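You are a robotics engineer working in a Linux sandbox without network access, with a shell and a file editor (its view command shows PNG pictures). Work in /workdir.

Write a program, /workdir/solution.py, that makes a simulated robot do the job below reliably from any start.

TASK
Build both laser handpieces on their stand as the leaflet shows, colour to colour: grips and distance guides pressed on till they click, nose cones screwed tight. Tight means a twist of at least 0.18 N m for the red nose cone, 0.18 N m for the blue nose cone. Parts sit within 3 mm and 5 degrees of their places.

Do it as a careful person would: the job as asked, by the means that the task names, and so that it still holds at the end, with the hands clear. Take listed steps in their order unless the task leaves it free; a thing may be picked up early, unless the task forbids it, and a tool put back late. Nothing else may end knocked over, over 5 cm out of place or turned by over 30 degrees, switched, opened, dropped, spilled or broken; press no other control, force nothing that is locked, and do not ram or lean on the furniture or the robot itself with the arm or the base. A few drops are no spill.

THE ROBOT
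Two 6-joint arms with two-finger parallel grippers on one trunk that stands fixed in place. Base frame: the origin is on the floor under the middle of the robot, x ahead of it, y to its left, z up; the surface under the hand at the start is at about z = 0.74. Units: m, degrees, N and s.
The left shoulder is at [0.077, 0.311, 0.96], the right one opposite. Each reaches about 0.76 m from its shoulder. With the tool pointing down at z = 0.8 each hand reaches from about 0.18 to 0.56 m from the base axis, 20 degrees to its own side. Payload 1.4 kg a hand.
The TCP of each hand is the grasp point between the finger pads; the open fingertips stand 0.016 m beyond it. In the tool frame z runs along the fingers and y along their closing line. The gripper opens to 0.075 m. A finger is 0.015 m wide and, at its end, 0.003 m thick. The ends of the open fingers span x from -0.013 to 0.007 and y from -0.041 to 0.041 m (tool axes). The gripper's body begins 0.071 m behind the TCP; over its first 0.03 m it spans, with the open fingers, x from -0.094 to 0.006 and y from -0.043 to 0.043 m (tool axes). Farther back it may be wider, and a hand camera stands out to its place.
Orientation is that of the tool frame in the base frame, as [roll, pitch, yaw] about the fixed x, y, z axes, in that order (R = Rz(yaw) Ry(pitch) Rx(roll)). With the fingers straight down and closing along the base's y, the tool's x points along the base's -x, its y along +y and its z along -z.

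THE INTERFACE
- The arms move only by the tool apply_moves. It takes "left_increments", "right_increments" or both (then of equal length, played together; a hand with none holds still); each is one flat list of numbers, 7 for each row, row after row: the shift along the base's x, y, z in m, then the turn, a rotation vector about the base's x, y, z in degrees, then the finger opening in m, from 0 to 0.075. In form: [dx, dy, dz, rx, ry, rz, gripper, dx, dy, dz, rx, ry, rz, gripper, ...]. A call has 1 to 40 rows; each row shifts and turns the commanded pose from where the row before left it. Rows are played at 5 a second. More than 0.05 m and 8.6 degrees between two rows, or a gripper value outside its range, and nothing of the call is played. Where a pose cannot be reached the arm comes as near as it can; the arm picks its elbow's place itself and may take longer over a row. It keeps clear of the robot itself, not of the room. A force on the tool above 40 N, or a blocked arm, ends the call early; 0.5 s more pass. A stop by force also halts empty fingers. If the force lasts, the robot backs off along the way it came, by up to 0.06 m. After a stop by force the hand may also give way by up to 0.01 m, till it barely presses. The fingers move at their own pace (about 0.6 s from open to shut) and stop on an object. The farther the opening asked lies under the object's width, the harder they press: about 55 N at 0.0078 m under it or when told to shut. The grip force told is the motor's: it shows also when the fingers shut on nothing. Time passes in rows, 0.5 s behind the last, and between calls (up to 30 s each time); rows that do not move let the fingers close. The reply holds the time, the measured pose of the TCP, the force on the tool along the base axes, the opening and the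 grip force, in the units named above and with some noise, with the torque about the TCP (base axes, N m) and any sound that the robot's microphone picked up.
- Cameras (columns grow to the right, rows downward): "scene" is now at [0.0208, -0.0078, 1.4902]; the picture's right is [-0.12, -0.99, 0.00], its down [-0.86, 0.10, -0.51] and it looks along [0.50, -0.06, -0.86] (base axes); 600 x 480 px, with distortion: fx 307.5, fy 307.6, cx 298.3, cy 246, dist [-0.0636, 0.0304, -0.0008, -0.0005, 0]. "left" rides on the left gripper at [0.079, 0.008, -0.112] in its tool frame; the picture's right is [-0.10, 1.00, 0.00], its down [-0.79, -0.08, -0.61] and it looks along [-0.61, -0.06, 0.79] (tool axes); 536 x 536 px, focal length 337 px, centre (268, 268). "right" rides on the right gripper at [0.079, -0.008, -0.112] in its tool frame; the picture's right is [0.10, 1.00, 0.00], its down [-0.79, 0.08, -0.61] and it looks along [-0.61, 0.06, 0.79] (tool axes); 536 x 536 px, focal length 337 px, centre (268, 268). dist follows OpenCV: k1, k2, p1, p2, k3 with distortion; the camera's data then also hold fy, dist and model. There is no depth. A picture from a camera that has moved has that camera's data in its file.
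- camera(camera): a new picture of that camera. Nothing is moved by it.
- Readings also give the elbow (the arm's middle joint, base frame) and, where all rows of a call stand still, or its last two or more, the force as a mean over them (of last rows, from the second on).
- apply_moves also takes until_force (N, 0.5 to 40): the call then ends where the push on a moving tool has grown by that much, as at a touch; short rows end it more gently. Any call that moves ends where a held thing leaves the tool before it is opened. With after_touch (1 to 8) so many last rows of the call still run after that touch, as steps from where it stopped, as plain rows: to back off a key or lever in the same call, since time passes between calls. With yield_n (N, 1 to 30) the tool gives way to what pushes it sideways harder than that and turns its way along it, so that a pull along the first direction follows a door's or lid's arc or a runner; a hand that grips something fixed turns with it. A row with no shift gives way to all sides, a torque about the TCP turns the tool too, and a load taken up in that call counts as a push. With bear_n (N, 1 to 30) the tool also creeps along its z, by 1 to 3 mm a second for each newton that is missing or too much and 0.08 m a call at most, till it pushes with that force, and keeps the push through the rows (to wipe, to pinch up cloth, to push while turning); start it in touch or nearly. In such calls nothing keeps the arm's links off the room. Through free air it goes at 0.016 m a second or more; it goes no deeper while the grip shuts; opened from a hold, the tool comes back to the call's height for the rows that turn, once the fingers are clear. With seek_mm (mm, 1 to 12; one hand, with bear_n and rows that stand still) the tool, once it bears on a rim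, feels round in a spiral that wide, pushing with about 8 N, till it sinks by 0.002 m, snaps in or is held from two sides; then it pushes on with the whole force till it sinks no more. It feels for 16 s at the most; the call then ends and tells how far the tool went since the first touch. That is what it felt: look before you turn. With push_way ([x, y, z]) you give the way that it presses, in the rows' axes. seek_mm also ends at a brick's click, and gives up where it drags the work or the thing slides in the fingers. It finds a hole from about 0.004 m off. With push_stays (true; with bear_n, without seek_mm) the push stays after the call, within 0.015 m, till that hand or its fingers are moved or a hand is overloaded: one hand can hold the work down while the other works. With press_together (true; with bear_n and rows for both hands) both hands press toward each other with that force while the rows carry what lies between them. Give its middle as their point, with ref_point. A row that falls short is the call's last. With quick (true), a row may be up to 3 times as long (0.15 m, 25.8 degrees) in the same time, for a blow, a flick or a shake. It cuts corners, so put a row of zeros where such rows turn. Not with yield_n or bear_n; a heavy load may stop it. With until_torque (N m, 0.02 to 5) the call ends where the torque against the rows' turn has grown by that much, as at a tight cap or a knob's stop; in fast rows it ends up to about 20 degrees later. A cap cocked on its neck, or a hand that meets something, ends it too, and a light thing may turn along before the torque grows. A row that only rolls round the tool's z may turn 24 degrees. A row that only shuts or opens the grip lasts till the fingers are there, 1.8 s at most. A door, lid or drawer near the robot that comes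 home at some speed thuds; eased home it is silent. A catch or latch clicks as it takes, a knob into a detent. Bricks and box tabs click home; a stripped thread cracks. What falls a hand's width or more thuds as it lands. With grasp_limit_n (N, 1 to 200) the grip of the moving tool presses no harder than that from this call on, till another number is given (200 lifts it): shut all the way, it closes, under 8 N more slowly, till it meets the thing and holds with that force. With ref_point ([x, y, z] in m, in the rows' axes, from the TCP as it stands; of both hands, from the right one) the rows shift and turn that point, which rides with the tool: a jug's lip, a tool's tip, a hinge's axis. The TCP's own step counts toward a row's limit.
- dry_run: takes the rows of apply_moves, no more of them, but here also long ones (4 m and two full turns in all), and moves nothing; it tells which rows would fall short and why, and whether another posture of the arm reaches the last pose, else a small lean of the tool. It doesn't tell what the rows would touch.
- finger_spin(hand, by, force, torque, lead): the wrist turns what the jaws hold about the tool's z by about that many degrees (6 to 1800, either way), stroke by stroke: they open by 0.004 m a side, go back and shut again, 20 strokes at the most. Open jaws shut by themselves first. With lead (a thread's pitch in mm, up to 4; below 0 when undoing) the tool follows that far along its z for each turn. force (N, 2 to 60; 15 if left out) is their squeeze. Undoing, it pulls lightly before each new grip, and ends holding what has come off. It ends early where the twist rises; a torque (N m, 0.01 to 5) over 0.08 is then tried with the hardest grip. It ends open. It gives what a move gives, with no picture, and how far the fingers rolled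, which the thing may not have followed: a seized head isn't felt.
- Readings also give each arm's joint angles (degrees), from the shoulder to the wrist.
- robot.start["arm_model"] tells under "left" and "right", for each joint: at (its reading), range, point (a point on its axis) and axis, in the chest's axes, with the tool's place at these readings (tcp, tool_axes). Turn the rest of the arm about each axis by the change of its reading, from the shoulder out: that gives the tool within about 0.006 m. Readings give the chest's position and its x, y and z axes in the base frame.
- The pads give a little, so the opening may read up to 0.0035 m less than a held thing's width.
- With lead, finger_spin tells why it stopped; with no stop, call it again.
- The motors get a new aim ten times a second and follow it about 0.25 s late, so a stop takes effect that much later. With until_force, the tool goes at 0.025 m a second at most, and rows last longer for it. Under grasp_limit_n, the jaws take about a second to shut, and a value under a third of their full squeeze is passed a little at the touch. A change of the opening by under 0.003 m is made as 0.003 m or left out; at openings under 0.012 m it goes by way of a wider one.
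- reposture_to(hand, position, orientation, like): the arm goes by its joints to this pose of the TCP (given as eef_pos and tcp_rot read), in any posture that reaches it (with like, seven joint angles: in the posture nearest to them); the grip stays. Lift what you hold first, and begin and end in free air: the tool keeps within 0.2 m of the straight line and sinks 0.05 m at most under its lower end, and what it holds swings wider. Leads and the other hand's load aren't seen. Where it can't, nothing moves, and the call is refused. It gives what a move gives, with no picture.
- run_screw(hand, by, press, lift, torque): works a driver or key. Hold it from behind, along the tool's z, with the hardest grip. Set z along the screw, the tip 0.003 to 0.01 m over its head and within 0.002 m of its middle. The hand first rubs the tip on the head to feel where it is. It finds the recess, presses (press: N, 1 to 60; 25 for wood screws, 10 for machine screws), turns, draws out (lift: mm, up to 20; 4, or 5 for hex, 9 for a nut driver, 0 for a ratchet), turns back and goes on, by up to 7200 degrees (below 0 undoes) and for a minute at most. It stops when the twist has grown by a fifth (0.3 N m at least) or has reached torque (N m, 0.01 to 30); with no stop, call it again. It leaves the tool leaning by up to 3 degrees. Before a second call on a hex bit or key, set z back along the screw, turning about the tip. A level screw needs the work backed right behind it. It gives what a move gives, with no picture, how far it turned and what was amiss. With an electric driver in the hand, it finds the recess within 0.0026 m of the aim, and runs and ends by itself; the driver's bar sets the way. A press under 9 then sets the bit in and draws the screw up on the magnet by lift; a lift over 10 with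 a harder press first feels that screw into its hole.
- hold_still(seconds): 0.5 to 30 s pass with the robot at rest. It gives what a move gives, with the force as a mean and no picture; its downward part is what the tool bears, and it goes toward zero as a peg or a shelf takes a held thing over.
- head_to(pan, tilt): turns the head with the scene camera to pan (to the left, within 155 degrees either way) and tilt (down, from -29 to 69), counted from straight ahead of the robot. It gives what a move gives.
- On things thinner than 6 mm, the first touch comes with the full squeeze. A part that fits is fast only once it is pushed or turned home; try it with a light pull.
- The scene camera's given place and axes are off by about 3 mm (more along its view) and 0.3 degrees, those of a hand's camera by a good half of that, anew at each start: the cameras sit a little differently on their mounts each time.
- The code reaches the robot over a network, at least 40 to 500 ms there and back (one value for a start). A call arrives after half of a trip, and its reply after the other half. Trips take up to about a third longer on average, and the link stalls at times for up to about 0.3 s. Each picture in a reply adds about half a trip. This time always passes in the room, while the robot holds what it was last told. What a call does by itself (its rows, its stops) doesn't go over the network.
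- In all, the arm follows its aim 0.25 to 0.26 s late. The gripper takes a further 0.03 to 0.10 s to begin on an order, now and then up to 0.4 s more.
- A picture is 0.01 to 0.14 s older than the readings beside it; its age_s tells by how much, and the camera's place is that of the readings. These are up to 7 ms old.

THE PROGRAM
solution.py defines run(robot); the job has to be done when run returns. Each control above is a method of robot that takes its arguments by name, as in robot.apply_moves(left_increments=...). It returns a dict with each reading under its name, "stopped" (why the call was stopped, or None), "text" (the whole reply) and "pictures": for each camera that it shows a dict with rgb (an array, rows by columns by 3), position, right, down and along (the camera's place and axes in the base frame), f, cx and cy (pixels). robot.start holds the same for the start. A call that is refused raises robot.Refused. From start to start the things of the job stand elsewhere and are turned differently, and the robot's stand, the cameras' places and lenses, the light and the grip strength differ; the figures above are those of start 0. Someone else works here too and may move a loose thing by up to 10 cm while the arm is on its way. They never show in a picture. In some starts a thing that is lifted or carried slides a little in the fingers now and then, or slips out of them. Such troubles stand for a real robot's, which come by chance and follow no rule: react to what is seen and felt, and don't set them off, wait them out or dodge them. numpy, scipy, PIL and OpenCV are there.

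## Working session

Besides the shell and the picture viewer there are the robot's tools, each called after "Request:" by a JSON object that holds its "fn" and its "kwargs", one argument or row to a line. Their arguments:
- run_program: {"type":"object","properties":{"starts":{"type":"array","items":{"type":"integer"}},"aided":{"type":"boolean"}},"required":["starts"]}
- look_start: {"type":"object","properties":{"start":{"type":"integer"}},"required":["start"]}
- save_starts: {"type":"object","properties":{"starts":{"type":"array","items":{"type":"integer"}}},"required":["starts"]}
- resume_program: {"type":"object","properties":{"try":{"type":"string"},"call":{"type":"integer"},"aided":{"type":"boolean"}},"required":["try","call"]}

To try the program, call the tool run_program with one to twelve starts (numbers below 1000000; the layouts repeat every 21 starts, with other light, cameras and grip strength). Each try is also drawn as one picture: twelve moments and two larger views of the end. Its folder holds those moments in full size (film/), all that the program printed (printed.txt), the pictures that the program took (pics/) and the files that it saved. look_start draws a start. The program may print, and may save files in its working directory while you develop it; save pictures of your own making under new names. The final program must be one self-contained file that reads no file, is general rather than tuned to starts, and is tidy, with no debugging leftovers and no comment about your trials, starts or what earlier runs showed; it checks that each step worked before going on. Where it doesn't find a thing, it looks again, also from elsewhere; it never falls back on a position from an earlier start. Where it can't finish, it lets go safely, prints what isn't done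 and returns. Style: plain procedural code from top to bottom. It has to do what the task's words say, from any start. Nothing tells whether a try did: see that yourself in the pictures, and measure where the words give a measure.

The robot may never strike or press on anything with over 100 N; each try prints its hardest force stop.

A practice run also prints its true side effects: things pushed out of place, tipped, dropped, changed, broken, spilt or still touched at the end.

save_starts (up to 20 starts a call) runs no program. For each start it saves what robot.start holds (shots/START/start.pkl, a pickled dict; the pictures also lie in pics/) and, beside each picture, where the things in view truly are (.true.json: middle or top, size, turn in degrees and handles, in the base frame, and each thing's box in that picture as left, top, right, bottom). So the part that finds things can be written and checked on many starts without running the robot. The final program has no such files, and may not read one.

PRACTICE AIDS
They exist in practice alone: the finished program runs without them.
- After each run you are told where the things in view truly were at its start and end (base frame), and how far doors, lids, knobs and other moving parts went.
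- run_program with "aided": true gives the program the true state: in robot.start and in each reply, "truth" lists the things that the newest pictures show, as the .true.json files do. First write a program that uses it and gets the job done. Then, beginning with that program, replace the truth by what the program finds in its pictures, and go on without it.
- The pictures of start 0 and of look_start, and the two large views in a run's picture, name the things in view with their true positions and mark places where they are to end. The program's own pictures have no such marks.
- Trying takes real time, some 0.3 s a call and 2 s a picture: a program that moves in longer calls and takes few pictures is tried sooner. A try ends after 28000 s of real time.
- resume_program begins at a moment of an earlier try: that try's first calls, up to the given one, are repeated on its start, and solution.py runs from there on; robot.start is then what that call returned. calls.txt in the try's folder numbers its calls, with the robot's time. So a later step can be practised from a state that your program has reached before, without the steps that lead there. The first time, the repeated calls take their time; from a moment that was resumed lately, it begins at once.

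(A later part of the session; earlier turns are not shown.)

```bash
cd /workdir && cat src/a_base.py src/b_move.py
```

```text
import itertools
from types import SimpleNamespace as Record

import cv2
import numpy as np
from scipy.spatial.transform import Rotation

HANDS = ("left", "right")
SIDE = {"left": 1, "right": -1}
OTHER = {"left": "right", "right": "left"}
UP = np.array([0.0, 0.0, 1.0])
MM = 0.001
OPEN = 0.075
JOINTS = [0, 1, 3, 4, 5, 6]                                # the third reading is a dummy


# ---------------------------------------------------------------- geometry

def unit(v):
    return v / np.linalg.norm(v, axis=-1, keepdims=True)


def turn(vector):
    """Rotation matrix of a rotation vector (radians)."""
    return cv2.Rodrigues(np.asarray(vector, float))[0]


def turn_of(matrix):
    return Rotation.from_matrix(matrix).as_rotvec()


def tool_axes(yaw, pitch):
    """Fingers that close level, head for `yaw` and are raised by `pitch` from straight down (degrees)."""
    return turn(np.radians(yaw) * UP) @ turn([0, -np.radians(pitch), 0]) @ np.diag([-1.0, 1.0, -1.0])


def heading(v):
    return np.degrees(np.arctan2(v[1], v[0]))


def level(yaw):
    return np.array([np.cos(np.radians(yaw)), np.sin(np.radians(yaw)), 0.0])


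# ---------------------------------------------------------------- arm model

PLAY = np.radians([0.15, 0.0, 0.0, 0.0, 0.06, 0.04])       # gear play of the joints that gravity does not load
STICK = np.radians([0.38, 0.55, 0.50, 0.55, 0.45, 0.35])   # how far a motor stays behind its command
SAG = np.radians([0.0, 0.025, 0.07, 0.21, 0.6, 0.0])       # bend per N m of weight
DROOP = np.radians([0.0, 0.52, 0.43, 0.35, 0.0, -0.23])    # bend under the arm's usual weight
STIFFNESS = np.array([80.0, 80.0, 80.0, 20.0, 20.0, 20.0])  # N m per radian between command and motor
LINK_KG = np.array([1.47, 0.98, 0.47, 0.4, 0.7])


def make_arm(start, hand):
    model = start["arm_model"][hand]
    chest = np.array(start["chest position"])
    arm = Record(hand=hand, at=np.radians(model["at"])[JOINTS], range=np.radians(model["range"])[JOINTS],
                 points=np.array(model["point"])[JOINTS] + chest, axes=unit(np.array(model["axis"])[JOINTS]),
                 tcp=np.array(model["tcp"]) + chest,
                 tool=Rotation.from_matrix(np.array(model["tool_axes"]).T).as_matrix(),
                 offset=np.zeros(6), base=np.zeros(6), mount=np.zeros(6),
                 play=np.zeros(6), way=np.ones(6), grip=OPEN, width=OPEN, held=None)
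    arm.q = arm.command = read_joints(arm, start)
    arm.home = np.radians([0, 40, 100, 30, 90, 0])
    position, axes = forward(arm, arm.q)[:2]
    picture = start["pictures"][hand]
    arm.eye = axes.T @ (picture["position"] - position)
    arm.eye_axes = axes.T @ picture_axes(picture)
    return arm


def picture_axes(picture):
    return Rotation.from_matrix(np.array([picture["right"], picture["down"], picture["along"]]).T).as_matrix()


def forward(arm, q):
    """Tool position and axes, Jacobian and joint points at the joint angles q."""
    rotation, shift, points, axes = np.eye(3), np.zeros(3), [], []
    for point, axis, angle in zip(arm.points, arm.axes, q - arm.at):
        points.append(rotation @ point + shift)
        axes.append(rotation @ axis)
        step = turn(axes[-1] * angle)
        rotation, shift = step @ rotation, step @ (shift - points[-1]) + points[-1]
    position, points, axes = rotation @ arm.tcp + shift, np.array(points), np.array(axes)
    return position, rotation @ arm.tool, np.vstack([np.cross(axes, position - points).T, axes.T]), points


def inverse(arm, position, axes, q):
    """Joint angles near q for a tool pose, and how far they miss it."""
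    weight = np.array([1, 1, 1, 0.2, 0.2, 0.2])
    for _ in range(40):
        p, r, jacobian, _ = forward(arm, q)
        miss = weight * np.r_[position - p, turn_of(axes @ r.T)]
        if np.linalg.norm(miss) < 1e-6:
            break
        jacobian = weight[:, None] * jacobian
        step = np.linalg.solve(jacobian.T @ jacobian + 1e-5 * np.eye(6), jacobian.T @ miss)
        q = q + step * min(1, 0.3 / np.abs(step).max())
    return q, np.linalg.norm(miss)


def read_joints(arm, reply):
    """Motor angles from the rounded joint and pose readings together."""
    q = np.radians(reply[arm.hand + "_joint angles"])[JOINTS]
    axes = Rotation.from_euler("xyz", reply[arm.hand + "_tcp_rot"], degrees=True).as_matrix()
    p, r, jacobian, _ = forward(arm, q)
    weight = np.array([10, 10, 10, 1, 1, 1])
    miss = weight * np.r_[reply[arm.hand + "_eef_pos"] - p, turn_of(axes @ r.T)]
    jacobian = weight[:, None] * jacobian
    return q + np.linalg.solve(jacobian.T @ jacobian + np.eye(6), jacobian.T @ miss)


def bend(arm, q):
    """What the links truly stand at beyond the motor angles q: zero offsets and sag."""
    position, _, jacobian, points = forward(arm, q)
    masses = np.array([(points[1] + points[2]) / 2, (points[2] + points[3]) / 2, (points[3] + points[4]) / 2,
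                       points[5], (points[5] + position) / 2])
    torque = [jacobian[3:, j] @ np.cross(LINK_KG[max(j - 1, 0):] @ (masses[max(j - 1, 0):] - points[j]), -9.81 * UP)
              for j in range(6)]
    return arm.offset + DROOP + SAG * (np.array(torque) - [0, 7.4, 5.8, 0.8, 0, 0])


def seat(arm):
    """How the arm's foot truly sits: a rotation and a shift from the model's frame into the room."""
    rotation = turn(arm.base[3:] + np.radians([0, -0.8, 0]))
    return rotation, arm.points[0] - rotation @ arm.points[0] + arm.base[:3] + [3 * MM, 0, 1.5 * MM]


def true_pose(arm, q, play):
    position, axes, jacobian, _ = forward(arm, q + bend(arm, q) + play)
    rotation, shift = seat(arm)
    return rotation @ position + shift, rotation @ axes, jacobian


def tool_pose(arm):
    """Where the tool truly is."""
    return true_pose(arm, arm.q, arm.play)[:2]


def motors_for(arm, position, axes, q=None):
    """Motor angles that truly bring the tool to a pose, and the least room (degrees) left to a joint's end."""
    rotation, shift = seat(arm)
    q, miss = inverse(arm, rotation.T @ (position - shift), rotation.T @ axes, arm.q if q is None else q)
    q = q - bend(arm, q - arm.offset - DROOP)
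    room = np.degrees(np.minimum(q - arm.range[:, 0], arm.range[:, 1] - q) * [1, 1, 0.4, 1, 1, 1]).min()
    return q, (room if miss < 1e-4 else -90.0)


def place_view(arm, view, extra=0.0):
    """Sets the true place and axes of a hand camera's view from the motor angles that it was taken at."""
    view.tool, view.tool_axes, view.jacobian = true_pose(arm, view.q, view.play + extra)
    view.eye = view.tool + view.tool_axes @ (arm.eye + arm.mount[:3])
    view.axes = view.tool_axes @ turn(arm.mount[3:]) @ arm.eye_axes


def make_view(arm, picture):
    view = Record(hand=arm.hand, rgb=picture["rgb"], f=picture["f"], play=arm.play.copy(), grip=arm.width,
                  centre=np.array([picture["cx"], picture["cy"]]) - 0.5)
    axes = picture_axes(picture) @ arm.eye_axes.T
    view.q = inverse(arm, picture["position"] - axes @ arm.eye, axes, arm.q)[0]
    place_view(arm, view)
    return view


def project(view, points):
    local = (points - view.eye) @ view.axes
    return view.centre + view.f * local[..., :2] / np.maximum(local[..., 2:], 0.01)


def camera_rays(view, pixels):
    pixels = np.asarray(pixels, float)
    return unit(np.concatenate([(pixels - view.centre) / view.f, np.ones(pixels.shape[:-1] + (1,))], -1))


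# ---------------------------------------------------------------- calibration

FINGER = [[(7.5, 0, 16), (-3, 0, 16), (7.5, 3, 16), (-3, 3, 16), (8.5, 4, 0), (-40, 0, -26), (10, 0, -26), (10, 12, -26)],
          [(-40, 0, -26), (10, 0, -26), (10, 12, -26), (-62, 0, -43), (13, 0, -62), (13, 24, -56), (13, 24, -66), (-62, 24, -60)],
          [(-62, 0, -43), (-92, 0, -50), (-92, 0, -66), (13, 0, -62), (13, 24, -66), (-92, 24, -60)]]
FINGERTIP = np.array([6.0, 38.6, 12.8]) * MM
BODY = [(x, y, z) for x in (-94, 8) for y in (-43, 43) for z in (-64, -92)]


def hand_mask(view):
    """The pixels that the view's own hand covers."""
    mask = np.zeros(view.rgb.shape[:2], np.uint8)
    pieces = [BODY] + [(np.array(piece) + [0, view.grip / 2 / MM, 0]) * [1, side, 1] for piece in FINGER for side in (1, -1)]
    for piece in pieces:
        pixels = project(view, view.tool + MM * np.array(piece) @ view.tool_axes.T)
        cv2.fillConvexPoly(mask, cv2.convexHull(np.int32(np.round(pixels))), 1)
    return cv2.dilate(mask, np.ones((3, 3), np.uint8)) > 0


def find_fingertips(views):
    """The rays (camera axes) to the ends of the two open fingers, from their outline against many backgrounds."""
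    view, rays = views[0], []
    grey = np.percentile([cv2.cvtColor(v.rgb, cv2.COLOR_RGB2GRAY) for v in views], 80, axis=0).astype(np.float32)
    for side in (1, -1):
        guess = project(view, view.tool + view.tool_axes @ (FINGERTIP * [1, side, 1]))
        grid = guess + np.stack(np.meshgrid(np.arange(-24, 24, 0.2), np.arange(-16, 32, 0.2)), -1)
        patch = cv2.remap(grey, grid.astype(np.float32), None, cv2.INTER_LINEAR)
        dark = np.uint8(patch < 0.6 * np.percentile(patch, 10) + 0.4 * np.percentile(patch, 75))
        _, labels, sizes, _ = cv2.connectedComponentsWithStats(cv2.morphologyEx(dark, cv2.MORPH_OPEN, np.ones((15, 15))))
        finger = grid[labels == 1 + sizes[1:, cv2.CC_STAT_AREA].argmax()]
        rays.append(camera_rays(view, finger[np.argsort(finger[:, 1])[:1500]].mean(0)))
    return np.array(rays)


def match_views(views):
    """Pairs of rays (camera axes) that show the same spot of the room in two views."""
    sift, found = cv2.SIFT_create(1200, contrastThreshold=0.02), []
    for view in views:
        free = cv2.erode(np.uint8(~hand_mask(view)), np.ones((11, 11), np.uint8))
        spots, marks = sift.detectAndCompute(cv2.cvtColor(view.rgb, cv2.COLOR_RGB2GRAY), free)
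        found.append((camera_rays(view, np.reshape([s.pt for s in spots], (-1, 2))),
                      unit(np.sqrt(marks)) if spots else np.zeros((0, 128))))
    pairs = []
    for (i, (rays_i, marks_i)), (j, (rays_j, marks_j)) in itertools.combinations(enumerate(found), 2):
        if min(len(marks_i), len(marks_j)) < 10:
            continue
        distance = np.sqrt(np.maximum(2 - 2 * marks_i @ marks_j.T, 0))
        best, two = distance.argmin(1), np.partition(distance, 1, axis=1)[:, :2]
        good = np.flatnonzero((two[:, 0] < 0.75 * two[:, 1]) & (distance.argmin(0)[best] == np.arange(len(best))))
        if len(good) >= 12:
            pairs += [np.r_[i, j, rays_i[k], rays_j[best[k]]] for k in good[np.argsort(two[good, 0])[:120]]]
    pairs = np.array(pairs).reshape(-1, 8)
    return pairs[:, 0].astype(int), pairs[:, 1].astype(int), pairs[:, 2:5], pairs[:, 5:]


def ray_miss(eye_a, a, eye_b, b):
    """The angles by which pairs of rays miss each other."""
    base = eye_b - eye_a
    return np.sum(base * np.cross(a, b), 1) / np.sqrt(np.sum(np.cross(base, a) ** 2 + np.cross(base, b) ** 2, 1) + 1e-9)


def calibrate(arms, views):
    """Finds the joints' zero offsets and the seats of arms and cameras at which all views agree.

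    Returns for each view how many of its matches agree."""
    first, second, rays_a, rays_b = match_views(views)
    each = np.r_[np.radians([0.5, 0.35, 0.3, 2.2, 1.6, 1.6]), [2 * MM, 1.2 * MM, 2.5 * MM], np.radians([0.12] * 3),
                 [9 * MM, 2.5 * MM, 1.7 * MM], np.radians([0.12, 0.3, 0.01])]
    spread = np.r_[each, each, np.radians([0.03] * 6 * len(views))]
    x = np.zeros(len(spread))
    normal, pull = np.diag(spread ** -2), np.zeros(len(x))
    for at, arm in zip((6, 24), arms.values()):
        tips = find_fingertips([view for view in views if view.hand == arm.hand]) @ arm.eye_axes.T
        for ray, way in zip(tips, FINGERTIP * [[1, 1, 1], [1, -1, 1]] - arm.eye):
            across = np.cross(ray, np.eye(3))
            slope = np.c_[across, across @ np.cross(way, np.eye(3))] / (0.1 * MM)
            normal[at:at + 6, at:at + 6] += slope.T @ slope
            pull[at:at + 6] += slope.T @ across @ way / (0.1 * MM)
    for tolerance in np.r_[np.geomspace(30, 0.6, 24), [0.6] * 6] / views[0].f:
        chain = np.zeros((len(views), 6, len(x)))
        for k, view in enumerate(views):
            arm, at, own = arms[view.hand], 18 * HANDS.index(view.hand), 36 + 6 * k
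            arm.offset, arm.mount, arm.base = x[at:at + 18].copy().reshape(3, 6)
            place_view(arm, view, x[own:own + 6])
            moved = view.jacobian.copy()
            moved[:3] += np.cross(moved[3:].T, view.eye - view.tool).T
            chain[k, :, at:at + 6] = chain[k, :, own:own + 6] = moved
            chain[k, :3, at + 6:at + 9] = chain[k, 3:, at + 9:at + 12] = view.tool_axes
            chain[k, :, at + 12:at + 18] = np.eye(6)
            chain[k, :3, at + 15:at + 18] = np.cross(np.eye(3), view.eye - arm.points[0]).T
        eyes, axes = np.array([v.eye for v in views]), np.array([v.axes for v in views])
        state = [eyes[first], np.einsum("nij,nj->ni", axes[first], rays_a),
                 eyes[second], np.einsum("nij,nj->ni", axes[second], rays_b)]
        miss, slopes = ray_miss(*state), []
        for slot, nudge in itertools.product(range(4), 1e-6 * np.eye(3)):
            nudged = list(state)
            nudged[slot] = state[slot] + (np.cross(nudge, state[slot]) if slot % 2 else nudge)
            slopes.append((ray_miss(*nudged) - miss) / 1e-6)
        jacobian = np.einsum("kn,nkx->nx", slopes[:6], chain[first]) + np.einsum("kn,nkx->nx", slopes[6:], chain[second])
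        weighted = jacobian.T / (1 + (miss / tolerance) ** 2) ** 2 / tolerance ** 2
        x -= np.linalg.solve(weighted @ jacobian + normal, weighted @ miss + normal @ x - pull)
    agree = np.abs(miss) < 1.5 * tolerance
    return np.bincount(np.r_[first[agree], second[agree]], minlength=len(views))


# ---------------------------------------------------------------- moving

def take_in(job, reply):
    """Keeps the arms' state in step with a reply."""
    job.reply = reply
    job.clicks += any(line.startswith("heard") and ("snap" in line or "click" in line) for line in reply["text"].split("\n"))
    for arm in job.arms.values():
        q = read_joints(arm, reply)
        arm.moved, arm.q = q - arm.q, q
        arm.width = reply[arm.hand + "_grip_width"]
        arm.play = np.clip(arm.play - arm.moved, -PLAY, PLAY)
    return reply


def send(job, arm, commands, pace=0.035, rest=0, **options):
    """Leads the motors' command through the given joint angles, by `pace` metres a row at most."""
    rows, (p0, r0) = [], forward(arm, arm.command)[:2]
    for command in commands:
        p1, r1 = forward(arm, command)[:2]
        shift, spin = p1 - p0, np.degrees(turn_of(r1 @ r0.T))
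        count = int(max(np.linalg.norm(shift) / pace, np.linalg.norm(spin) / 7)) + 1
        rows += [np.r_[shift / count, spin / count, arm.grip]] * count
        p0, r0 = p1, r1
    rows += [np.r_[np.zeros(6), arm.grip]] * rest
    arm.command = commands[-1]
    for first in range(0, len(rows), 40):
        flat = [float(value) for row in rows[first:first + 40] for value in row]
        reply = take_in(job, job.robot.apply_moves(**{arm.hand + "_increments": flat}, **options))
        if reply["stopped"] or "out of reach" in reply["text"]:
            arm.command = arm.q
            return False
    return True


def follow(job, arm, way, force=0.0, **options):
    """Takes the motors through the joint angles of `way`, leading them by their friction and by a downward force."""
    commands = []
    for before, q in zip([arm.q] + way, way):
        arm.way = np.where(np.abs(q - before) > np.radians(0.1), np.sign(q - before), arm.way)
        commands.append(q + arm.way * STICK + lead_for(arm, q, -force * UP))
    return send(job, arm, commands, rest=1, **options)


def reach_for(arm, position, axes, q):
    """Motor angles for a pose, with the fingers raised as far as the arm needs. Also gives these axes and the room."""
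    for raised in range(0, 41, 4):
        tilted = axes @ turn([0, -np.radians(raised), 0])
        found, room = motors_for(arm, position, tilted, q)
        if room > 3:
            break
    return found, tilted, room


def between(start, start_axes, end, end_axes, step):
    """Tool poses on the straight way between two, at most `step` metres and 7 degrees apart."""
    swing = turn_of(end_axes @ start_axes.T)
    count = int(max(np.linalg.norm(end - start) / step, np.degrees(np.linalg.norm(swing)) / 6.5)) + 1
    return [(start + share * (end - start), turn(share * swing) @ start_axes) for share in np.arange(1, count + 1) / count]


def move(job, arm, position, axes, step=0.008):
    """One straight move of the tool through free air."""
    way = [arm.q]
    for pose in between(*tool_pose(arm), position, axes, step):
        q, _, room = reach_for(arm, *pose, way[-1])
        way += [q] * bool(room > 0)
    return len(way) > 1 and follow(job, arm, way[1:])


def nudge(job, arm, own, goal, axes, depth=1.0):
    """One small step that brings the point `own` (tool frame) toward `goal`.

    Friction makes a joint that turns back imprecise, so the step prefers joints that keep their way."""
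    position, now, jacobian = true_pose(arm, arm.q, arm.play)
    jacobian[:3] += np.cross(jacobian[3:].T, now @ own).T
    weight = np.array([1, 1, depth, 0.05, 0.05, 0.015])
    miss, jacobian = weight * np.r_[goal - position - now @ own, turn_of(axes @ now.T)], weight[:, None] * jacobian
    options = []
    for free in itertools.product((0, 1), repeat=6):
        part = jacobian * free
        step = np.linalg.solve(part.T @ part + 2e-4 * np.eye(6), part.T @ miss)
        options.append((np.sum((part @ step - miss) ** 2) + MM ** 2 * np.sum(step * arm.way < 0), step))
    step = min(options, key=lambda option: option[0])[1]
    back = step * arm.way < 0
    arm.way = np.where(back, -arm.way, arm.way)
    lead = (arm.command - arm.q) * arm.way
    extra = np.where(back, np.maximum(0.4 * STICK - lead, 0), 0) + (step != 0) * (PLAY + arm.play * arm.way)
    return send(job, arm, [arm.command + 0.85 * step + arm.way * extra], 0.01, rest=1)


def off_goal(arm, own, goal):
    position, axes = tool_pose(arm)
    return position + axes @ own - goal


def settle(job, arm, own, goal, axes, within):
    """Nudges till the point `own` stands at the goal. Tells whether it does."""
    for _ in range(8):
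        if np.linalg.norm(off_goal(arm, own, goal)) < within:
            return True
        nudge(job, arm, own, goal, axes)
    return np.linalg.norm(off_goal(arm, own, goal)) < 2 * within


def lead_for(arm, q, force):
    """How far the command has to lead the soft joints so that the fingertips push with a force."""
    _, axes, jacobian, _ = forward(arm, q)
    return (jacobian[:3].T + np.cross(jacobian[3:].T, axes @ PAD)) @ force / STIFFNESS


def set_grip(job, arm, opening, **options):
    arm.grip = opening
    return send(job, arm, [arm.command], rest=1, **options)


def look(job, arm):
    return prepare(make_view(arm, job.robot.camera(camera=arm.hand)["pictures"][arm.hand]))
```

```bash
cd /workdir && cat src/c_see.py src/d_plan.py
```

```text
# ---------------------------------------------------------------- the parts (sizes in mm)

def band(radius, heights, angles=(-50, 0, 50)):
    return [(radius, height, angle) for height in heights for angle in angles]


AROUND = tuple(range(0, 360, 30))
KINDS = {
    "ring": Record(radius=30, girth=20, height=26, solid=[(20, 0, 7), (9.4, 7, 26)],
                   tinted=band(25.5, [0], AROUND[:5] + AROUND[8:]),
                   plain=band(35, [0], AROUND) + band(15, [7], AROUND[::2]),
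                   edges=[("round", 29.9, 0, "tint"), ("far", 19.5, 6.8), ("near", 20, 6.8), ("wall", 9.4, 9, 9.4, 23),
                          ("far", 8, 25.7), ("near", 8, 26.1)]),
    "grip": Record(radius=17.4, girth=17.5, height=97, solid=[(17.4, 0, 85), (14.3, 85, 97)],
                   tinted=band(17.4, [68, 75, 82]),
                   plain=band(17.4, [10, 35, 57], [0]) + band(23, [70, 80], [-90, 90]),
                   edges=[("wall", 17.35, 66, 17.35, 84, "tint"), ("wall", 17.3, 2, 17.3, 63), ("wall", 14.3, 87, 14.3, 96),
                          ("near", 17.4, 64.7, "tint"), ("near", 14.3, 85.4, "tint"), ("near", 17.4, 20), ("near", 17.4, 0)]),
    "cone": Record(radius=19.5, girth=19.5, height=52, solid=[(19.4, 0, 28), (17, 28, 36), (11.9, 36, 52)],
                   tinted=band(18.8, [22], [-60, -30, 0, 30, 60]),
                   plain=band(19.5, [11]) + band(17, [33]) + band(25, [22], [-90, 90]),
                   edges=[("near", 18.8, 18.6, "tint"), ("near", 18.8, 25.5, "tint"), ("wall", 19.3, 2, 19.3, 17),
                          ("wall", 18.25, 27, 15.5, 39), ("wall", 11.9, 42, 11.9, 50), ("far", 11.6, 51.3),
                          ("near", 15.2, 39.8), ("near", 19.4, 0)]),
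    "focus": Record(radius=10.75, girth=11, height=25, solid=[(10.75, 0, 25)],
                    tinted=band(10.75, [15, 21]),
                    plain=band(10.75, [4], [-30, 30]) + band(16, [14, 22], [-90, 90]),
                    edges=[("wall", 10.75, 1, 10.75, 24), ("near", 10.75, 11.5), ("near", 10.75, 0),
                           ("far", 10.3, 25, "tint"), ("round", 7.6, 24.6, "tint")]),
    "tip": Record(radius=8.75, girth=9, height=15, solid=[(8.75, 0, 15)],
                  tinted=band(8.75, [3.5, 10.5]),
                  plain=band(14, [3, 11], [-90, 90]) + band(14, [0], [-30, 30]),
                  edges=[("wall", 8.72, 1, 8.72, 13), ("near", 8.75, 0), ("round", 6.3, 15.2)]),
    "guide": Record(radius=16, girth=16, height=54, solid=[(16, 0, 25)],
                    tinted=band(16, [4, 11, 18], [-60, 0, 60]),
                    plain=band(21, [5, 17], [-90, 90]) + band(22, [0], [-30, 30]),
                    edges=[("wall", 16, 1, 16, 21, "tint"), ("near", 16, 0, "tint"), ("far", 15, 25.4, "tint"),
                           ("round", 6.7, 25.5)])}


# ---------------------------------------------------------------- seeing

def prepare(view):
    """Adds the linear colours, the colour maps and the mask of the own hand to a view."""
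    rgb = view.rgb.astype(np.float32)
    view.soft = cv2.GaussianBlur((rgb / 255) ** 2, (0, 0), 0.7)
    r, g, b = cv2.split(cv2.GaussianBlur(rgb, (0, 0), 0.7))
    view.tint = {"red": np.clip(((r - np.maximum(g, b)) / (r + 25) - 0.33) / 0.22, 0, 1),
                 "blue": np.clip(((b - np.maximum(r, 0.8 * g)) / (b + 25) - 0.2) / 0.2, 0, 1),
                 "gold": np.clip(((np.minimum(g, 0.9 * r) - b) / (g + 25) - 0.2) / 0.2, 0, 1)}
    view.hidden = hand_mask(view)
    return view


def sample(image, pixels):
    flat = pixels.reshape(-1, 2).astype(np.float32)
    padded = np.pad(flat, ((0, -len(flat) % 1024), (0, 0))).reshape(-1, 1024, 2)
    values = cv2.remap(image, padded, None, cv2.INTER_LINEAR, borderMode=cv2.BORDER_REPLICATE)
    return values.reshape((-1,) + image.shape[2:])[:len(flat)].reshape(pixels.shape[:-1] + image.shape[2:])


def in_sight(view, pixels, border=3):
    height, width = view.hidden.shape
    x, y = np.round(pixels[..., 0]).astype(int), np.round(pixels[..., 1]).astype(int)
    inside = (x >= border) & (x < width - border) & (y >= border) & (y < height - border)
    return inside & ~view.hidden[np.clip(y, 0, height - 1), np.clip(x, 0, width - 1)]


def likeness(views, kind, colour, feet):
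    """How well the colours in the views agree with an upright part at each of the feet (1 at best)."""
    r, h, angle = np.array(kind.tinted + kind.plain, float).T
    own = MM * np.c_[r * np.cos(np.radians(angle)), r * np.sin(np.radians(angle)), h]
    total, weights = np.zeros(len(feet)), np.full(len(feet), 0.3)
    for view in views:
        front = unit((view.eye - feet) * [1, 1, 0])
        pixels = project(view, feet[:, None] + own @ np.stack([front, np.cross(UP, front), UP + 0 * front], 1))
        seen = in_sight(view, pixels)
        weight = (seen.mean(1) > 0.8) * np.minimum(1, 0.3 / np.linalg.norm(view.eye - feet, axis=1)) ** 2
        tinted, plain = np.split(sample(view.tint[colour], pixels) * seen, [len(kind.tinted)], axis=1)
        total += weight * (tinted.mean(1) - 1.2 * np.sqrt(np.mean(plain ** 2, 1)))
        weights += weight
    return total / weights


def box(*sides):
    """Offsets on a grid, given for x, y and z as (reach, step) in mm."""
    return MM * np.array(list(itertools.product(*(np.arange(-reach, reach + 0.01, step) for reach, step in sides))))


def search(views, kind, colour, floor, count=1):
    """The likeliest places of a part that stands on the table at about the height `floor`."""
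    height, guesses = floor + MM * np.mean([h for _, h, _ in kind.tinted]), []
    for view in views:
        _, _, sizes, middles = cv2.connectedComponentsWithStats(np.uint8((view.tint[colour] > 0.5) & ~view.hidden))
        rays = camera_rays(view, middles[1:][sizes[1:, cv2.CC_STAT_AREA] > 25]) @ view.axes.T
        rays = rays[rays[:, 2] < -0.15]
        guesses += list(view.eye + rays * ((height - view.eye[2]) / rays[:, 2:]) + (floor - height) * UP)
    feet = (np.reshape(guesses, (-1, 1, 3)) + box((16, 8), (16, 8), (0, 1))).reshape(-1, 3)
    feet = np.unique(np.round(feet[(np.abs(feet[:, :2] - [0.5, 0]) < [0.28, 0.62]).all(1)] / 0.004), axis=0) * 0.004
    scores, found = likeness(views, kind, colour, feet), []
    while len(found) < count + 2 and len(feet):
        near = feet[scores.argmax()] + box((8, 2), (8, 2), (9, 3))
        fine = likeness(views, kind, colour, near)
        top = fine >= fine.max() - 0.04
        found.append((fine.max(), near[top].mean(0)))
        apart = np.linalg.norm((feet - found[-1][1])[:, :2], axis=1) > 0.02
        feet, scores = feet[apart], scores[apart]
    return sorted(found, key=lambda item: -item[0])


def outline(edges, foot, axis, eye):
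    """Points on the visible edges of a turned part, a second point outside each, and the edge that each belongs to."""
    rise = (eye - foot) @ axis
    far = np.linalg.norm(eye - foot - rise * axis)
    front = (eye - foot - rise * axis) / far
    across = np.cross(axis, front)
    rows = []
    for number, (form, *size) in enumerate(edges):
        if form == "wall":
            r0, h0, r1, h1 = np.array(size[:4]) * MM
            share = np.tile(np.linspace(0, 1, int((size[3] - size[1]) / 1.2) + 2), 2)
            r, h, slope = r0 + share * (r1 - r0), h0 + share * (h1 - h0), (r1 - r0) / (h1 - h0)
            angle = np.arccos(np.clip((r + slope * (rise - h)) / far, -1, 1)) * np.repeat([1, -1], len(share) // 2)
            along, outward = np.c_[slope + 0 * r, 1 + 0 * r, 0 * r], np.c_[1 + 0 * r, 0 * r]
        else:
            angle = np.radians({"near": np.linspace(-66, 66, 17), "far": np.linspace(105, 255, 17),
                                "round": np.linspace(0, 360, 48, endpoint=False)}[form])
            r, h = size[0] * MM + 0 * angle, size[1] * MM + 0 * angle
            along = np.c_[0 * r, 0 * r, 1 + 0 * r]
        rows.append(np.c_[r, h, angle, along, number + 0 * r])
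    r, h, angle, d_r, d_h, d_angle, number = np.concatenate(rows).T[..., None]
    out = np.cos(angle) * front + np.sin(angle) * across
    return foot + r * out + h * axis, d_r * out + d_h * axis + d_angle * np.cross(axis, out), number[:, 0].astype(int)


def covered(eye, points, parts):
    """Which of the points are hidden from the eye by one of the parts."""
    hidden = np.zeros(len(points), bool)
    for part in parts:
        start, rays = eye - part.foot, points - eye
        rise, climb = start @ part.axis, rays @ part.axis + 1e-9
        start, rays = start - rise * part.axis, rays - np.outer(climb, part.axis)
        for radius, *ends in MM * np.array(part.kind.solid):
            enter, leave = np.sort(np.clip([(end - rise) / climb for end in ends], 0, 1), axis=0)
            share = np.clip(-rays @ start / np.sum(rays ** 2, 1), enter, leave)
            hidden |= (leave > enter) & (np.linalg.norm(start + share[:, None] * rays, axis=1) < radius + MM)
    return hidden


def edge_offsets(view, edges, colour, foot, axis, reach, others=()):
    """Looks across each predicted edge point for the edge in the picture.

    Returns the points, the picture normals, how far off the edge lies (pixels) and how clear it is (0 to 1)."""
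    points, tangents, number = outline(edges, foot, axis, view.eye)
    pixels = project(view, points)
    normals = unit(project(view, points + 1e-4 * tangents) - pixels + 1e-12) @ np.array([[0, 1], [-1, 0]])
    steps = np.arange(-reach - 1.5, reach + 1.6, 0.5)
    line = pixels[:, None] + steps[:, None] * normals[:, None]
    colours, tint = sample(view.soft, line), sample(view.tint[colour], line)
    contrast = np.linalg.norm(colours[:, 2:] - colours[:, :-2], axis=2)[:, 1:-1]
    light = np.linalg.norm(colours[:, 4:] + colours[:, :-4], axis=2) + 0.12
    tinted = np.array([edge[-1] == "tint" for edge in edges])[number]
    gate = np.where(tinted[:, None], np.abs(tint[:, 4:] - tint[:, :-4]), 1.0)
    peak = (contrast[:, 1:-1] >= contrast[:, 2:]) & (contrast[:, 1:-1] > contrast[:, :-2])
    clear = np.clip(contrast / light / 0.09, 0, 1) ** 2 * np.clip(gate / 0.4, 0, 1)
    score = peak * (clear * (contrast / light) ** 0.3 * np.exp(-0.5 * (steps[2:-2] / reach) ** 2))[:, 1:-1]
    best, each = score.argmax(1) + 1, np.arange(len(points))
    low, top, high = (contrast[each, best + k] for k in (-1, 0, 1))
    offset = steps[2:-2][best] + 0.25 * (high - low) / np.maximum(2 * top - low - high, 1e-9)
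    seen = in_sight(view, line[:, [0, -1]]).all(1) & ((points - view.eye) @ view.axes[:, 2] > 0.03)
    seen &= ~covered(view.eye, points, others)
    found = score.max(1) > 0
    return points[seen], normals[seen], np.where(found, offset, 0)[seen], (found * clear[each, best])[seen], number[seen]


def leeway(across, up, lean=0.0):
    """The ways (shift and turn) in which an upright part may be off a first guess: mm and degrees."""
    return np.diag(np.r_[MM * across, MM * across, MM * up, np.radians([lean, lean, 0])])


def fit_part(views, edges, colour, foot, axis=UP, ways=leeway(5, 5), reach=5.0, others=()):
    """Fits a turned part's foot point and axis to the edges in the views. Each of the `ways` is one standard deviation."""
    x, first_foot, first_axis = np.zeros(len(ways)), foot, axis
    for window in [reach, reach, max(reach * 0.6, 2), max(reach * 0.6, 2), 2.0, 2.0, 1.5, 1.5]:
        normal, pull, support, count = np.eye(len(ways)), -x, 0.0, 0
        for view in views:
            if np.abs(project(view, foot + np.outer([0, 0.03, 0.08], axis)) - view.centre).max(1).min() > 300:
                continue
            points, normals, offsets, clear, _ = edge_offsets(view, edges, colour, foot, axis, window, others)
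            if len(points) < 8:
                continue
            shift = np.stack([np.sum((project(view, points + 1e-5 * d) - project(view, points)) * normals, 1) / 1e-5
                              for d in np.eye(3)], 1)
            jacobian = np.c_[shift, np.cross(points - foot, shift)] @ ways.T
            weight = clear / (1 + (offsets / (0.4 * window)) ** 2)
            normal += (jacobian.T * weight) @ jacobian
            pull += (jacobian.T * weight) @ offsets
            support, count = support + np.sum(clear * (np.abs(offsets) < 1)), count + len(points)
        x = x + np.linalg.solve(normal, pull)
        foot, axis = first_foot + x @ ways[:, :3], turn(x @ ways[:, 3:]) @ first_axis
    return Record(foot=foot, axis=axis, share=support / max(count, 1), support=support,
                  doubt=ways.T @ np.linalg.inv(normal) @ ways)


# ---------------------------------------------------------------- keeping clear

def lattice(corners, step):
    """Points on the lines between all pairs of the corners, about `step` mm apart."""
    points = np.concatenate([np.linspace(a, b, 40) for a, b in itertools.combinations(np.array(corners, float), 2)])
    return MM * points[np.unique(np.round(points / step), axis=0, return_index=True)[1]]


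FINGER_POINTS = np.concatenate([MM * np.array(FINGER[0])] + [lattice(piece, step) for piece, step in zip(FINGER, (9, 16, 24))])
HAND_POINTS = np.concatenate([
    lattice(BODY, 24),
    lattice([(x, y, z) for x, z in ((55, -107), (67, -96), (81, -100), (91, -115), (80, -127)) for y in (-22, 22)], 14),
    lattice([(-14, 0, -110), (60, 0, -110)], 12),
    lattice([(-44 + 34 * np.cos(a), 34 * np.sin(a), z) for a in np.arange(0, 6, 1.047) for z in (-92, -230)], 30)])
PAD = np.array([2.0, 0.0, 11.0]) * MM                      # the point between the fingertips that a part's axis passes


def clearance(job, arm, position, axes, opening, skip=(), load=None):
    """How far the hand and its load keep from the parts and the table."""
    finger = FINGER_POINTS + [0, opening / 2, 0]
    points = position + np.concatenate([finger, finger * [1, -1, 1], HAND_POINTS]) @ axes.T
    margin = np.zeros(len(points))
    least = points[2 * len(finger):, 2].min() - job.floor - 0.004
    if load is not None:
        points = np.r_[points, [position + axes @ load.own + h * UP for h in (0.0, 0.02, 0.04)]]
        margin = np.r_[margin, [load.kind.radius * MM] * 3]
    for part in job.parts:
        if part.foot is not None and part is not arm.held:
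            first = 2 * len(finger) if any(part is other for other in skip) else 0
            last = -3 if first and load is not None else None
            away = points[first:last] - part.foot
            side = np.hypot(away[:, 0], away[:, 1]) - margin[first:last] - part.kind.girth * MM
            least = min(least, np.maximum(side, away[:, 2] - part.kind.height * MM).min())
    return least


def grasps(job, arm, point, opening, pitch, skip):
    """Rates the headings from which the hand can hold a point with this pitch. Returns (cost, yaw), the best first."""
    straight, rated = heading(point - arm.points[0]), []
    for swing in (0, 12, -12, 25, -25, 40, -40, 55, -55):
        axes = tool_axes(straight + swing, pitch)
        position = point - axes @ PAD
        room = min(motors_for(arm, position + lift, axes, arm.home)[1] for lift in (0.012 * level(straight), 0.035 * UP))
        if room > 3:
            gap = clearance(job, arm, position, axes, opening, skip)
            rated.append((abs(swing) / 25 + max(0, 12 - room) / 3 + (max(0, 0.022 - gap) / 0.006) ** 2, straight + swing))
    return sorted(rated) or [(np.inf, straight)]


def route(job, arm, position, axes):
    """The joint angles along a clear way to a pose: up, across and down. None where there is no such way."""
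    start, start_axes = tool_pose(arm)
    base, options = arm.points[0] * [1, 1, 0], []
    for top, back in itertools.product((0.0, 0.03, 0.06, 0.1, 0.15), (0.0, 0.06, 0.12)):
        height = max(start[2], position[2]) + top
        ends = [np.r_[p[:2], height] - back * unit((p - base) * [1, 1, 0]) for p in (start, position)]
        for corners in ([start, *ends, position], [start, ends[0], position, position], [start, start, ends[1], position]):
            options.append((np.linalg.norm(np.diff(corners, axis=0), axis=1).sum(), corners))
    best = (-np.inf, None)
    for _, corners in sorted(options, key=lambda option: option[0]):
        stops = list(zip(corners, (start_axes, start_axes, axes, axes)))
        gap, way = np.inf, [arm.q]
        for p, r in (pose for a, b in zip(stops, stops[1:]) for pose in between(*a, *b, 0.02)):
            q, r, room = reach_for(arm, p, r, way[-1])
            near = min(np.linalg.norm(p - start), np.linalg.norm(p - position))
            gap = min(gap, clearance(job, arm, p, r, arm.width, load=arm.held) + max(0, 0.02 - 0.5 * near)) if room > 0 else -np.inf
            if gap <= best[0]:
                break
            way.append(q)
        else:
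            best = (gap, way[1:])
        if best[0] > 0.022:
            break
    note('route', best[0])
    return best[1] if best[0] > 0.008 else None


def travel(job, arm, position, axes):
    """Takes the hand to a pose by a clear way. Tells whether it got there."""
    way = route(job, arm, position, axes)
    return way is not None and follow(job, arm, way)
```

```bash
cd /workdir && cat src/e_work.py
```

```text
# ---------------------------------------------------------------- finding the parts

SURVEY = [(0.40, 0.40, 0.98, 5, 5), (0.42, 0.22, 0.96, -10, 10), (0.40, 0.04, 0.97, -35, 15),
          (0.44, 0.04, 0.94, -10, 45), (0.42, 0.12, 0.92, -55, 40), (0.42, 0.28, 0.92, 0, 45),
          (0.42, 0.40, 0.93, -40, 30)]


def rest_pose(arm):
    return np.array([0.33, SIDE[arm.hand] * 0.42, 0.98]), tool_axes(0, 30)


def park(job, arm):
    position, axes = rest_pose(arm)
    return np.linalg.norm(tool_pose(arm)[0] - position) < 0.03 or travel(job, arm, position, axes)


def survey(job, arm):
    views, side = [], SIDE[arm.hand]
    for x, y, z, yaw, pitch in SURVEY:
        move(job, arm, np.array([x, side * y, z]), tool_axes(side * yaw, pitch), 0.03)
        views.append(look(job, arm))
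    move(job, arm, *rest_pose(arm), 0.03)
    return views


def find_parts(job, views):
    for name, kind in KINDS.items():
        for colour in ("gold",) if name == "tip" else ("red", "blue"):
            found = []
            for _, foot in search(views, kind, colour, job.floor + 0.015 * (name == "ring"), 3):
                if all(np.linalg.norm((foot - part.foot)[:2]) > 0.02 for part in job.parts):
                    found.append(fit_part(views, kind.edges, colour, foot))
            for fit in sorted(found, key=lambda fit: -fit.share)[:2 if name == "tip" else 1]:
                job.parts.append(Record(name=name, kind=kind, colour=colour, foot=fit.foot, axis=UP, share=fit.share,
                                        mounted=name == "ring"))


def part_of(job, name, colour):
    return next(part for part in job.parts if part.name == name and part.colour == colour)


def stack_at(job, base):
    return [part for part in job.parts if np.linalg.norm((part.foot - base.foot)[:2]) < 0.01]


def best_fit(job, view, part, feet, ways, axis=UP):
    """Fits a part in one view, beginning from each of the feet, and gives the fit that most edges agree with."""
    others = [other for other in job.parts if other is not part]
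    return max((fit_part([view], part.kind.edges, part.colour, foot, axis, ways, others=others) for foot in feet),
               key=lambda fit: fit.support)


def see_loose(job, view, part):
    """Finds a loose part in one view near where it was. Tells whether it is there."""
    feet = part.foot + box((14, 2), (14, 2), (0, 1))
    scores = likeness([view], part.kind, part.colour, feet)
    fit = best_fit(job, view, part, [part.foot, feet[scores >= scores.max() - 0.03].mean(0)], leeway(3, 0.5))
    note('loose', part.name, (fit.foot - part.foot) * 1000, fit.share, scores.max())
    if fit.share > 0.45:
        part.foot = fit.foot
    return fit.share > 0.45


def see_stack(job, view, base):
    """Measures where the stack of a mounted part stands for the arm that took the view."""
    fit = best_fit(job, view, base, base.foot + box((3, 3), (3, 3), (0, 1)), leeway(3, 0.7))
    shift = fit.foot - base.foot
    note('stack', base.name, shift * 1000, fit.share, fit.support)
    if fit.share > 0.45 and np.linalg.norm(shift) < 0.009:
        for part in stack_at(job, base):
            part.foot = part.foot + shift * part.mounted
    return fit.share > 0.45


def see_held(job, arm, view):
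    """Measures how the held part lies in the fingers. Tells whether it is seen there."""
    part, axes = arm.held, view.tool_axes
    turns = axes.T * np.radians([[0.3], [3], [0.3]])
    ways = np.r_[np.c_[axes.T * [[3 * MM], [0.3 * MM], [3 * MM]], np.zeros((3, 3))],
                 np.c_[np.cross(turns, axes @ (part.own - PAD)), turns]]
    feet = view.tool + (part.own + MM * np.array([(0, 0, 0), (-3, 0, 0)] + [(0, 0, z) for z in range(4, 29, 4)])) @ axes.T
    fit = best_fit(Record(parts=[]), view, part, feet, ways, axes @ part.own_axis)
    own, own_axis = axes.T @ (fit.foot - view.tool), axes.T @ fit.axis
    note('held', (own - part.own) * 1000, np.degrees(np.cross(part.own_axis, own_axis))[1], fit.share)
    if fit.share > 0.35:
        part.own, part.own_axis = own, own_axis
    part.foot, part.axis = view.tool + axes @ part.own, axes @ part.own_axis
    return fit.share > 0.35


# ---------------------------------------------------------------- handling a part

FITS = {"grip": Record(base="ring", rim=26, seat=7.5, enter=8, hold=55),
        "focus": Record(base="grip", rim=97, seat=85.3, enter=6, hold=21),
        "cone": Record(base="grip", rim=97, seat=85, enter=4, hold=11),
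        "tip": Record(base="cone", rim=52, seat=46, enter=3.5, hold=14.5),
        "guide": Record(base="cone", rim=52, seat=40, enter=5, hold=11)}


def plan(job, part, base):
    """The arm, the pitch and the headings with which to take a part and to put it on its base."""
    fit, options = FITS[part.name], []
    opening, height = 2 * part.kind.girth * MM + 0.026, fit.hold * MM * UP
    for arm in job.arms.values():
        if part.foot[1] * SIDE[arm.hand] > -0.15:
            for pitch in range(15, 58, 5):
                take = grasps(job, arm, part.foot + height, opening, pitch, [part])[0]
                put = grasps(job, arm, base.foot + fit.seat * MM * UP + height, opening - 0.01, pitch, stack_at(job, base))[0]
                options.append((take[0] + put[0] + pitch / 15, arm, pitch, take[1], put[1]))
    best = min(options, key=lambda option: option[0])
    note('plan', best[0], best[1].hand, *best[2:])
    return best[1:]


def holds(arm):
    return -0.0035 < arm.width - 2 * arm.held.kind.radius * MM < 0.002


def pick(job, arm, part, yaw, pitch):
    axes, height = tool_axes(yaw, pitch), FITS[part.name].hold * MM
    set_grip(job, arm, min(OPEN, 2 * part.kind.girth * MM + 0.026))
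    above = max(0.035, part.kind.height * MM - height + 0.018)
    if not travel(job, arm, part.foot + (height + above) * UP - axes @ PAD, axes) or not see_loose(job, look(job, arm), part):
        return False
    move(job, arm, part.foot + (height + 0.01) * UP - axes @ PAD, axes)
    if not see_loose(job, look(job, arm), part):
        return False
    for lift in (0.006, 0.0025):
        nudge(job, arm, PAD, part.foot + (height + lift) * UP, axes)
    settle(job, arm, PAD, part.foot + height * UP, axes, 1.2 * MM)
    position, now = tool_pose(arm)
    part.own, part.own_axis = now.T @ (part.foot - position), now.T @ UP
    note('grasp', off_goal(arm, PAD, part.foot + height * UP) * 1000)
    set_grip(job, arm, 0.0)
    part.own[1], part.own_axis[1], arm.held = 0.0, 0.0, part
    move(job, arm, position + 0.025 * UP, axes)
    return see_held(job, arm, look(job, arm)) and holds(arm)


def upright(arm, yaw, pitch):
    """Tool axes near the given ones at which the held part stands upright."""
    axes = tool_axes(yaw, pitch)
    return turn(np.cross(axes @ arm.held.own_axis, UP)) @ axes


def press(job, arm, goal, axes, force):
    """Presses the held part straight down over the goal. Tells how far above the goal its foot then is."""
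    own = arm.held.own
    q = motors_for(arm, goal + off_goal(arm, own, goal)[2] * UP - axes @ own, axes)[0]
    send(job, arm, [q + lead_for(arm, q, -force * UP)], 0.012, rest=2)
    state(job, arm, own, goal, 'press%d' % force)
    return off_goal(arm, own, goal)[2]


def insert(job, arm, base, yaw, pitch):
    """Brings the held part over its base and lets it find its way in. Gives the tool's axes, or None."""
    part, fit = arm.held, FITS[arm.held.name]
    axes = upright(arm, yaw, pitch)
    if not travel(job, arm, base.foot + (fit.rim + 28) * MM * UP - axes @ part.own, axes):
        return None
    for radial in (0.0, 0.0, 1.2, -1.2, 2.2, -2.2):
        for _ in range(2):
            top = base.foot + fit.rim * MM * UP
            nudge(job, arm, part.own, top + np.clip(off_goal(arm, part.own, top)[2] - 0.006, 0.008, 0.022) * UP, axes, 0.5)
        view = look(job, arm)
        if not (see_held(job, arm, view) and holds(arm)):
            return None
        see_stack(job, view, base)
        axes, top = upright(arm, yaw, pitch), base.foot + fit.rim * MM * UP + radial * MM * level(yaw)
        off, stalled = off_goal(arm, part.own, top), 0
        for _ in range(16):
            aligned = np.linalg.norm(off[:2]) < 0.7 * MM + 0.15 * max(off[2], 0)
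            lower = off[2] - 3.5 * MM if aligned else max(off[2] - 2 * MM, min(off[2], 2 * MM))
            nudge(job, arm, part.own, top + lower * UP, axes, 0.4)
            before, off = off, off_goal(arm, part.own, top)
            state(job, arm, part.own, top, 'down')
            stalled = stalled + 1 if off[2] < 1.5 * MM and before[2] - off[2] < 0.7 * MM else 0
            if off[2] < -1.5 * MM or stalled == 2:
                break
        for _ in range(4):
            if off_goal(arm, part.own, top)[2] < -fit.enter * MM:
                return axes
            send(job, arm, [arm.command + lead_for(arm, arm.q, -1.8 * UP)], 0.01, rest=1)
            state(job, arm, part.own, top, 'lean')
        if off_goal(arm, part.own, top)[2] < -fit.enter * MM:
            return axes
        look(job, arm)
        press(job, arm, top, axes, 0)
        move(job, arm, top + 0.02 * UP - axes @ part.own, axes, 0.005)
    return None


def click(job, arm, seat, axes):
    """Presses harder step by step till the part is heard to click."""
    for force in range(7, 35, 3):
        press(job, arm, seat, axes, force)
        if job.clicks:
            break
    for force in range(force - 9, 0, -9):
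        press(job, arm, seat, axes, force)
    return job.clicks > 0


def let_go(job, arm):
    part, arm.held = arm.held, None
    part.axis = UP
    set_grip(job, arm, min(OPEN, 2 * part.kind.girth * MM + 0.018))


def back_off(job, arm, part):
    """Raises the open fingers clear of a part that stands between them."""
    position, axes = tool_pose(arm)
    rise = part.foot[2] + part.kind.height * MM + 0.022 - (position + axes @ PAD)[2]
    move(job, arm, position + rise * (UP - 0.3 * level(heading(-axes[:, 0]))), axes)


def strokes(job, arm, point, skip):
    """The pitch and the headings, in clockwise order, of the longest stroke that the hand can make round a point."""
    straight, options = heading(point - arm.points[0]), []
    for pitch in range(15, 56, 5):
        run = []
        for yaw in straight + np.arange(66, -67, -6):
            axes = tool_axes(yaw, pitch)
            position = point - axes @ PAD
            free = motors_for(arm, position, axes, arm.home)[1] > 6 and clearance(job, arm, position, axes, 0.056, skip) > 0.014
            run = run + [yaw] if free else []
            options.append((len(run) - pitch / 8, pitch, run))
    return max(options, key=lambda option: option[0])[1:]


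def swing(job, arm, point, poses, **options):
    """Turns the hand round the point between its fingertips."""
    way = [arm.q]
    for axes in poses:
        way.append(motors_for(arm, point - axes @ PAD, axes, way[-1])[0])
    return follow(job, arm, way[1:], **options)


def screw(job, arm, cone, base):
    """Turns the cone down its thread, stroke by stroke, till the twist has risen."""
    pitch, yaws = strokes(job, arm, base.foot + 0.096 * UP, stack_at(job, base))
    poses, turned, stops = [tool_axes(yaw, pitch) for yaw in yaws], 0.0, 0
    note('strokes', pitch, yaws[0], yaws[-1])
    while turned < 1600 and stops < 2:
        point = base.foot + (99 - min(turned / 180, 6)) * MM * UP
        start = tool_pose(arm)[1]
        swing(job, arm, point, [axes for _, axes in between(point, start, point, poses[0], 1)])
        settle(job, arm, PAD, point, poses[0], 2 * MM)
        set_grip(job, arm, 0.0)
        start = tool_pose(arm)[1]
        swing(job, arm, point, poses[1:], force=3, until_torque=0.27)
        twist = job.reply[arm.hand + "_ft_torque"][2]
        angle = -np.degrees(turn_of(tool_pose(arm)[1] @ start.T))[2]
        turned, stops = turned + angle, stops + bool(job.reply["stopped"])
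        note('stroke', angle, turned, twist, arm.width * 1000, tru(job, cone), tru(job, base))
        set_grip(job, arm, 0.054)
    return stops > 0


def seated(job, arm, part, base):
    """Looks whether a part sits at its place on its base."""
    view = look(job, arm)
    see_stack(job, view, base)
    seat = base.foot + FITS[part.name].seat * MM * UP
    fit = best_fit(job, view, part, seat + np.outer([0, 0.004, 0.008], UP), leeway(0.5, 3))
    note('seated', (fit.foot - seat) * 1000, fit.share, tru(job, part))
    part.foot = fit.foot
    return fit.share > 0.45 and abs(fit.foot[2] - seat[2]) < 2 * MM


def mount(job, part, base):
    note('=====', part.name, part.colour)
    job.tag = part.name
    arm, pitch, take_yaw, put_yaw = plan(job, part, base)
    park(job, job.arms[OTHER[arm.hand]])
    if not pick(job, arm, part, take_yaw, pitch):
        return False
    job.clicks = 0
    axes = insert(job, arm, base, put_yaw, pitch)
    if axes is None:
        return False
    seat, done = base.foot + FITS[part.name].seat * MM * UP, True
    if part.name in ("grip", "guide"):
        done = click(job, arm, seat, axes)
    else:
        press(job, arm, seat, axes, 5)
    press(job, arm, seat, axes, 1)
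    look(job, arm)
    let_go(job, arm)
    part.foot, part.mounted = seat, True
    if part.name == "cone":
        done = screw(job, arm, part, base)
    back_off(job, arm, part)
    seated(job, arm, part, base)
    return done
```

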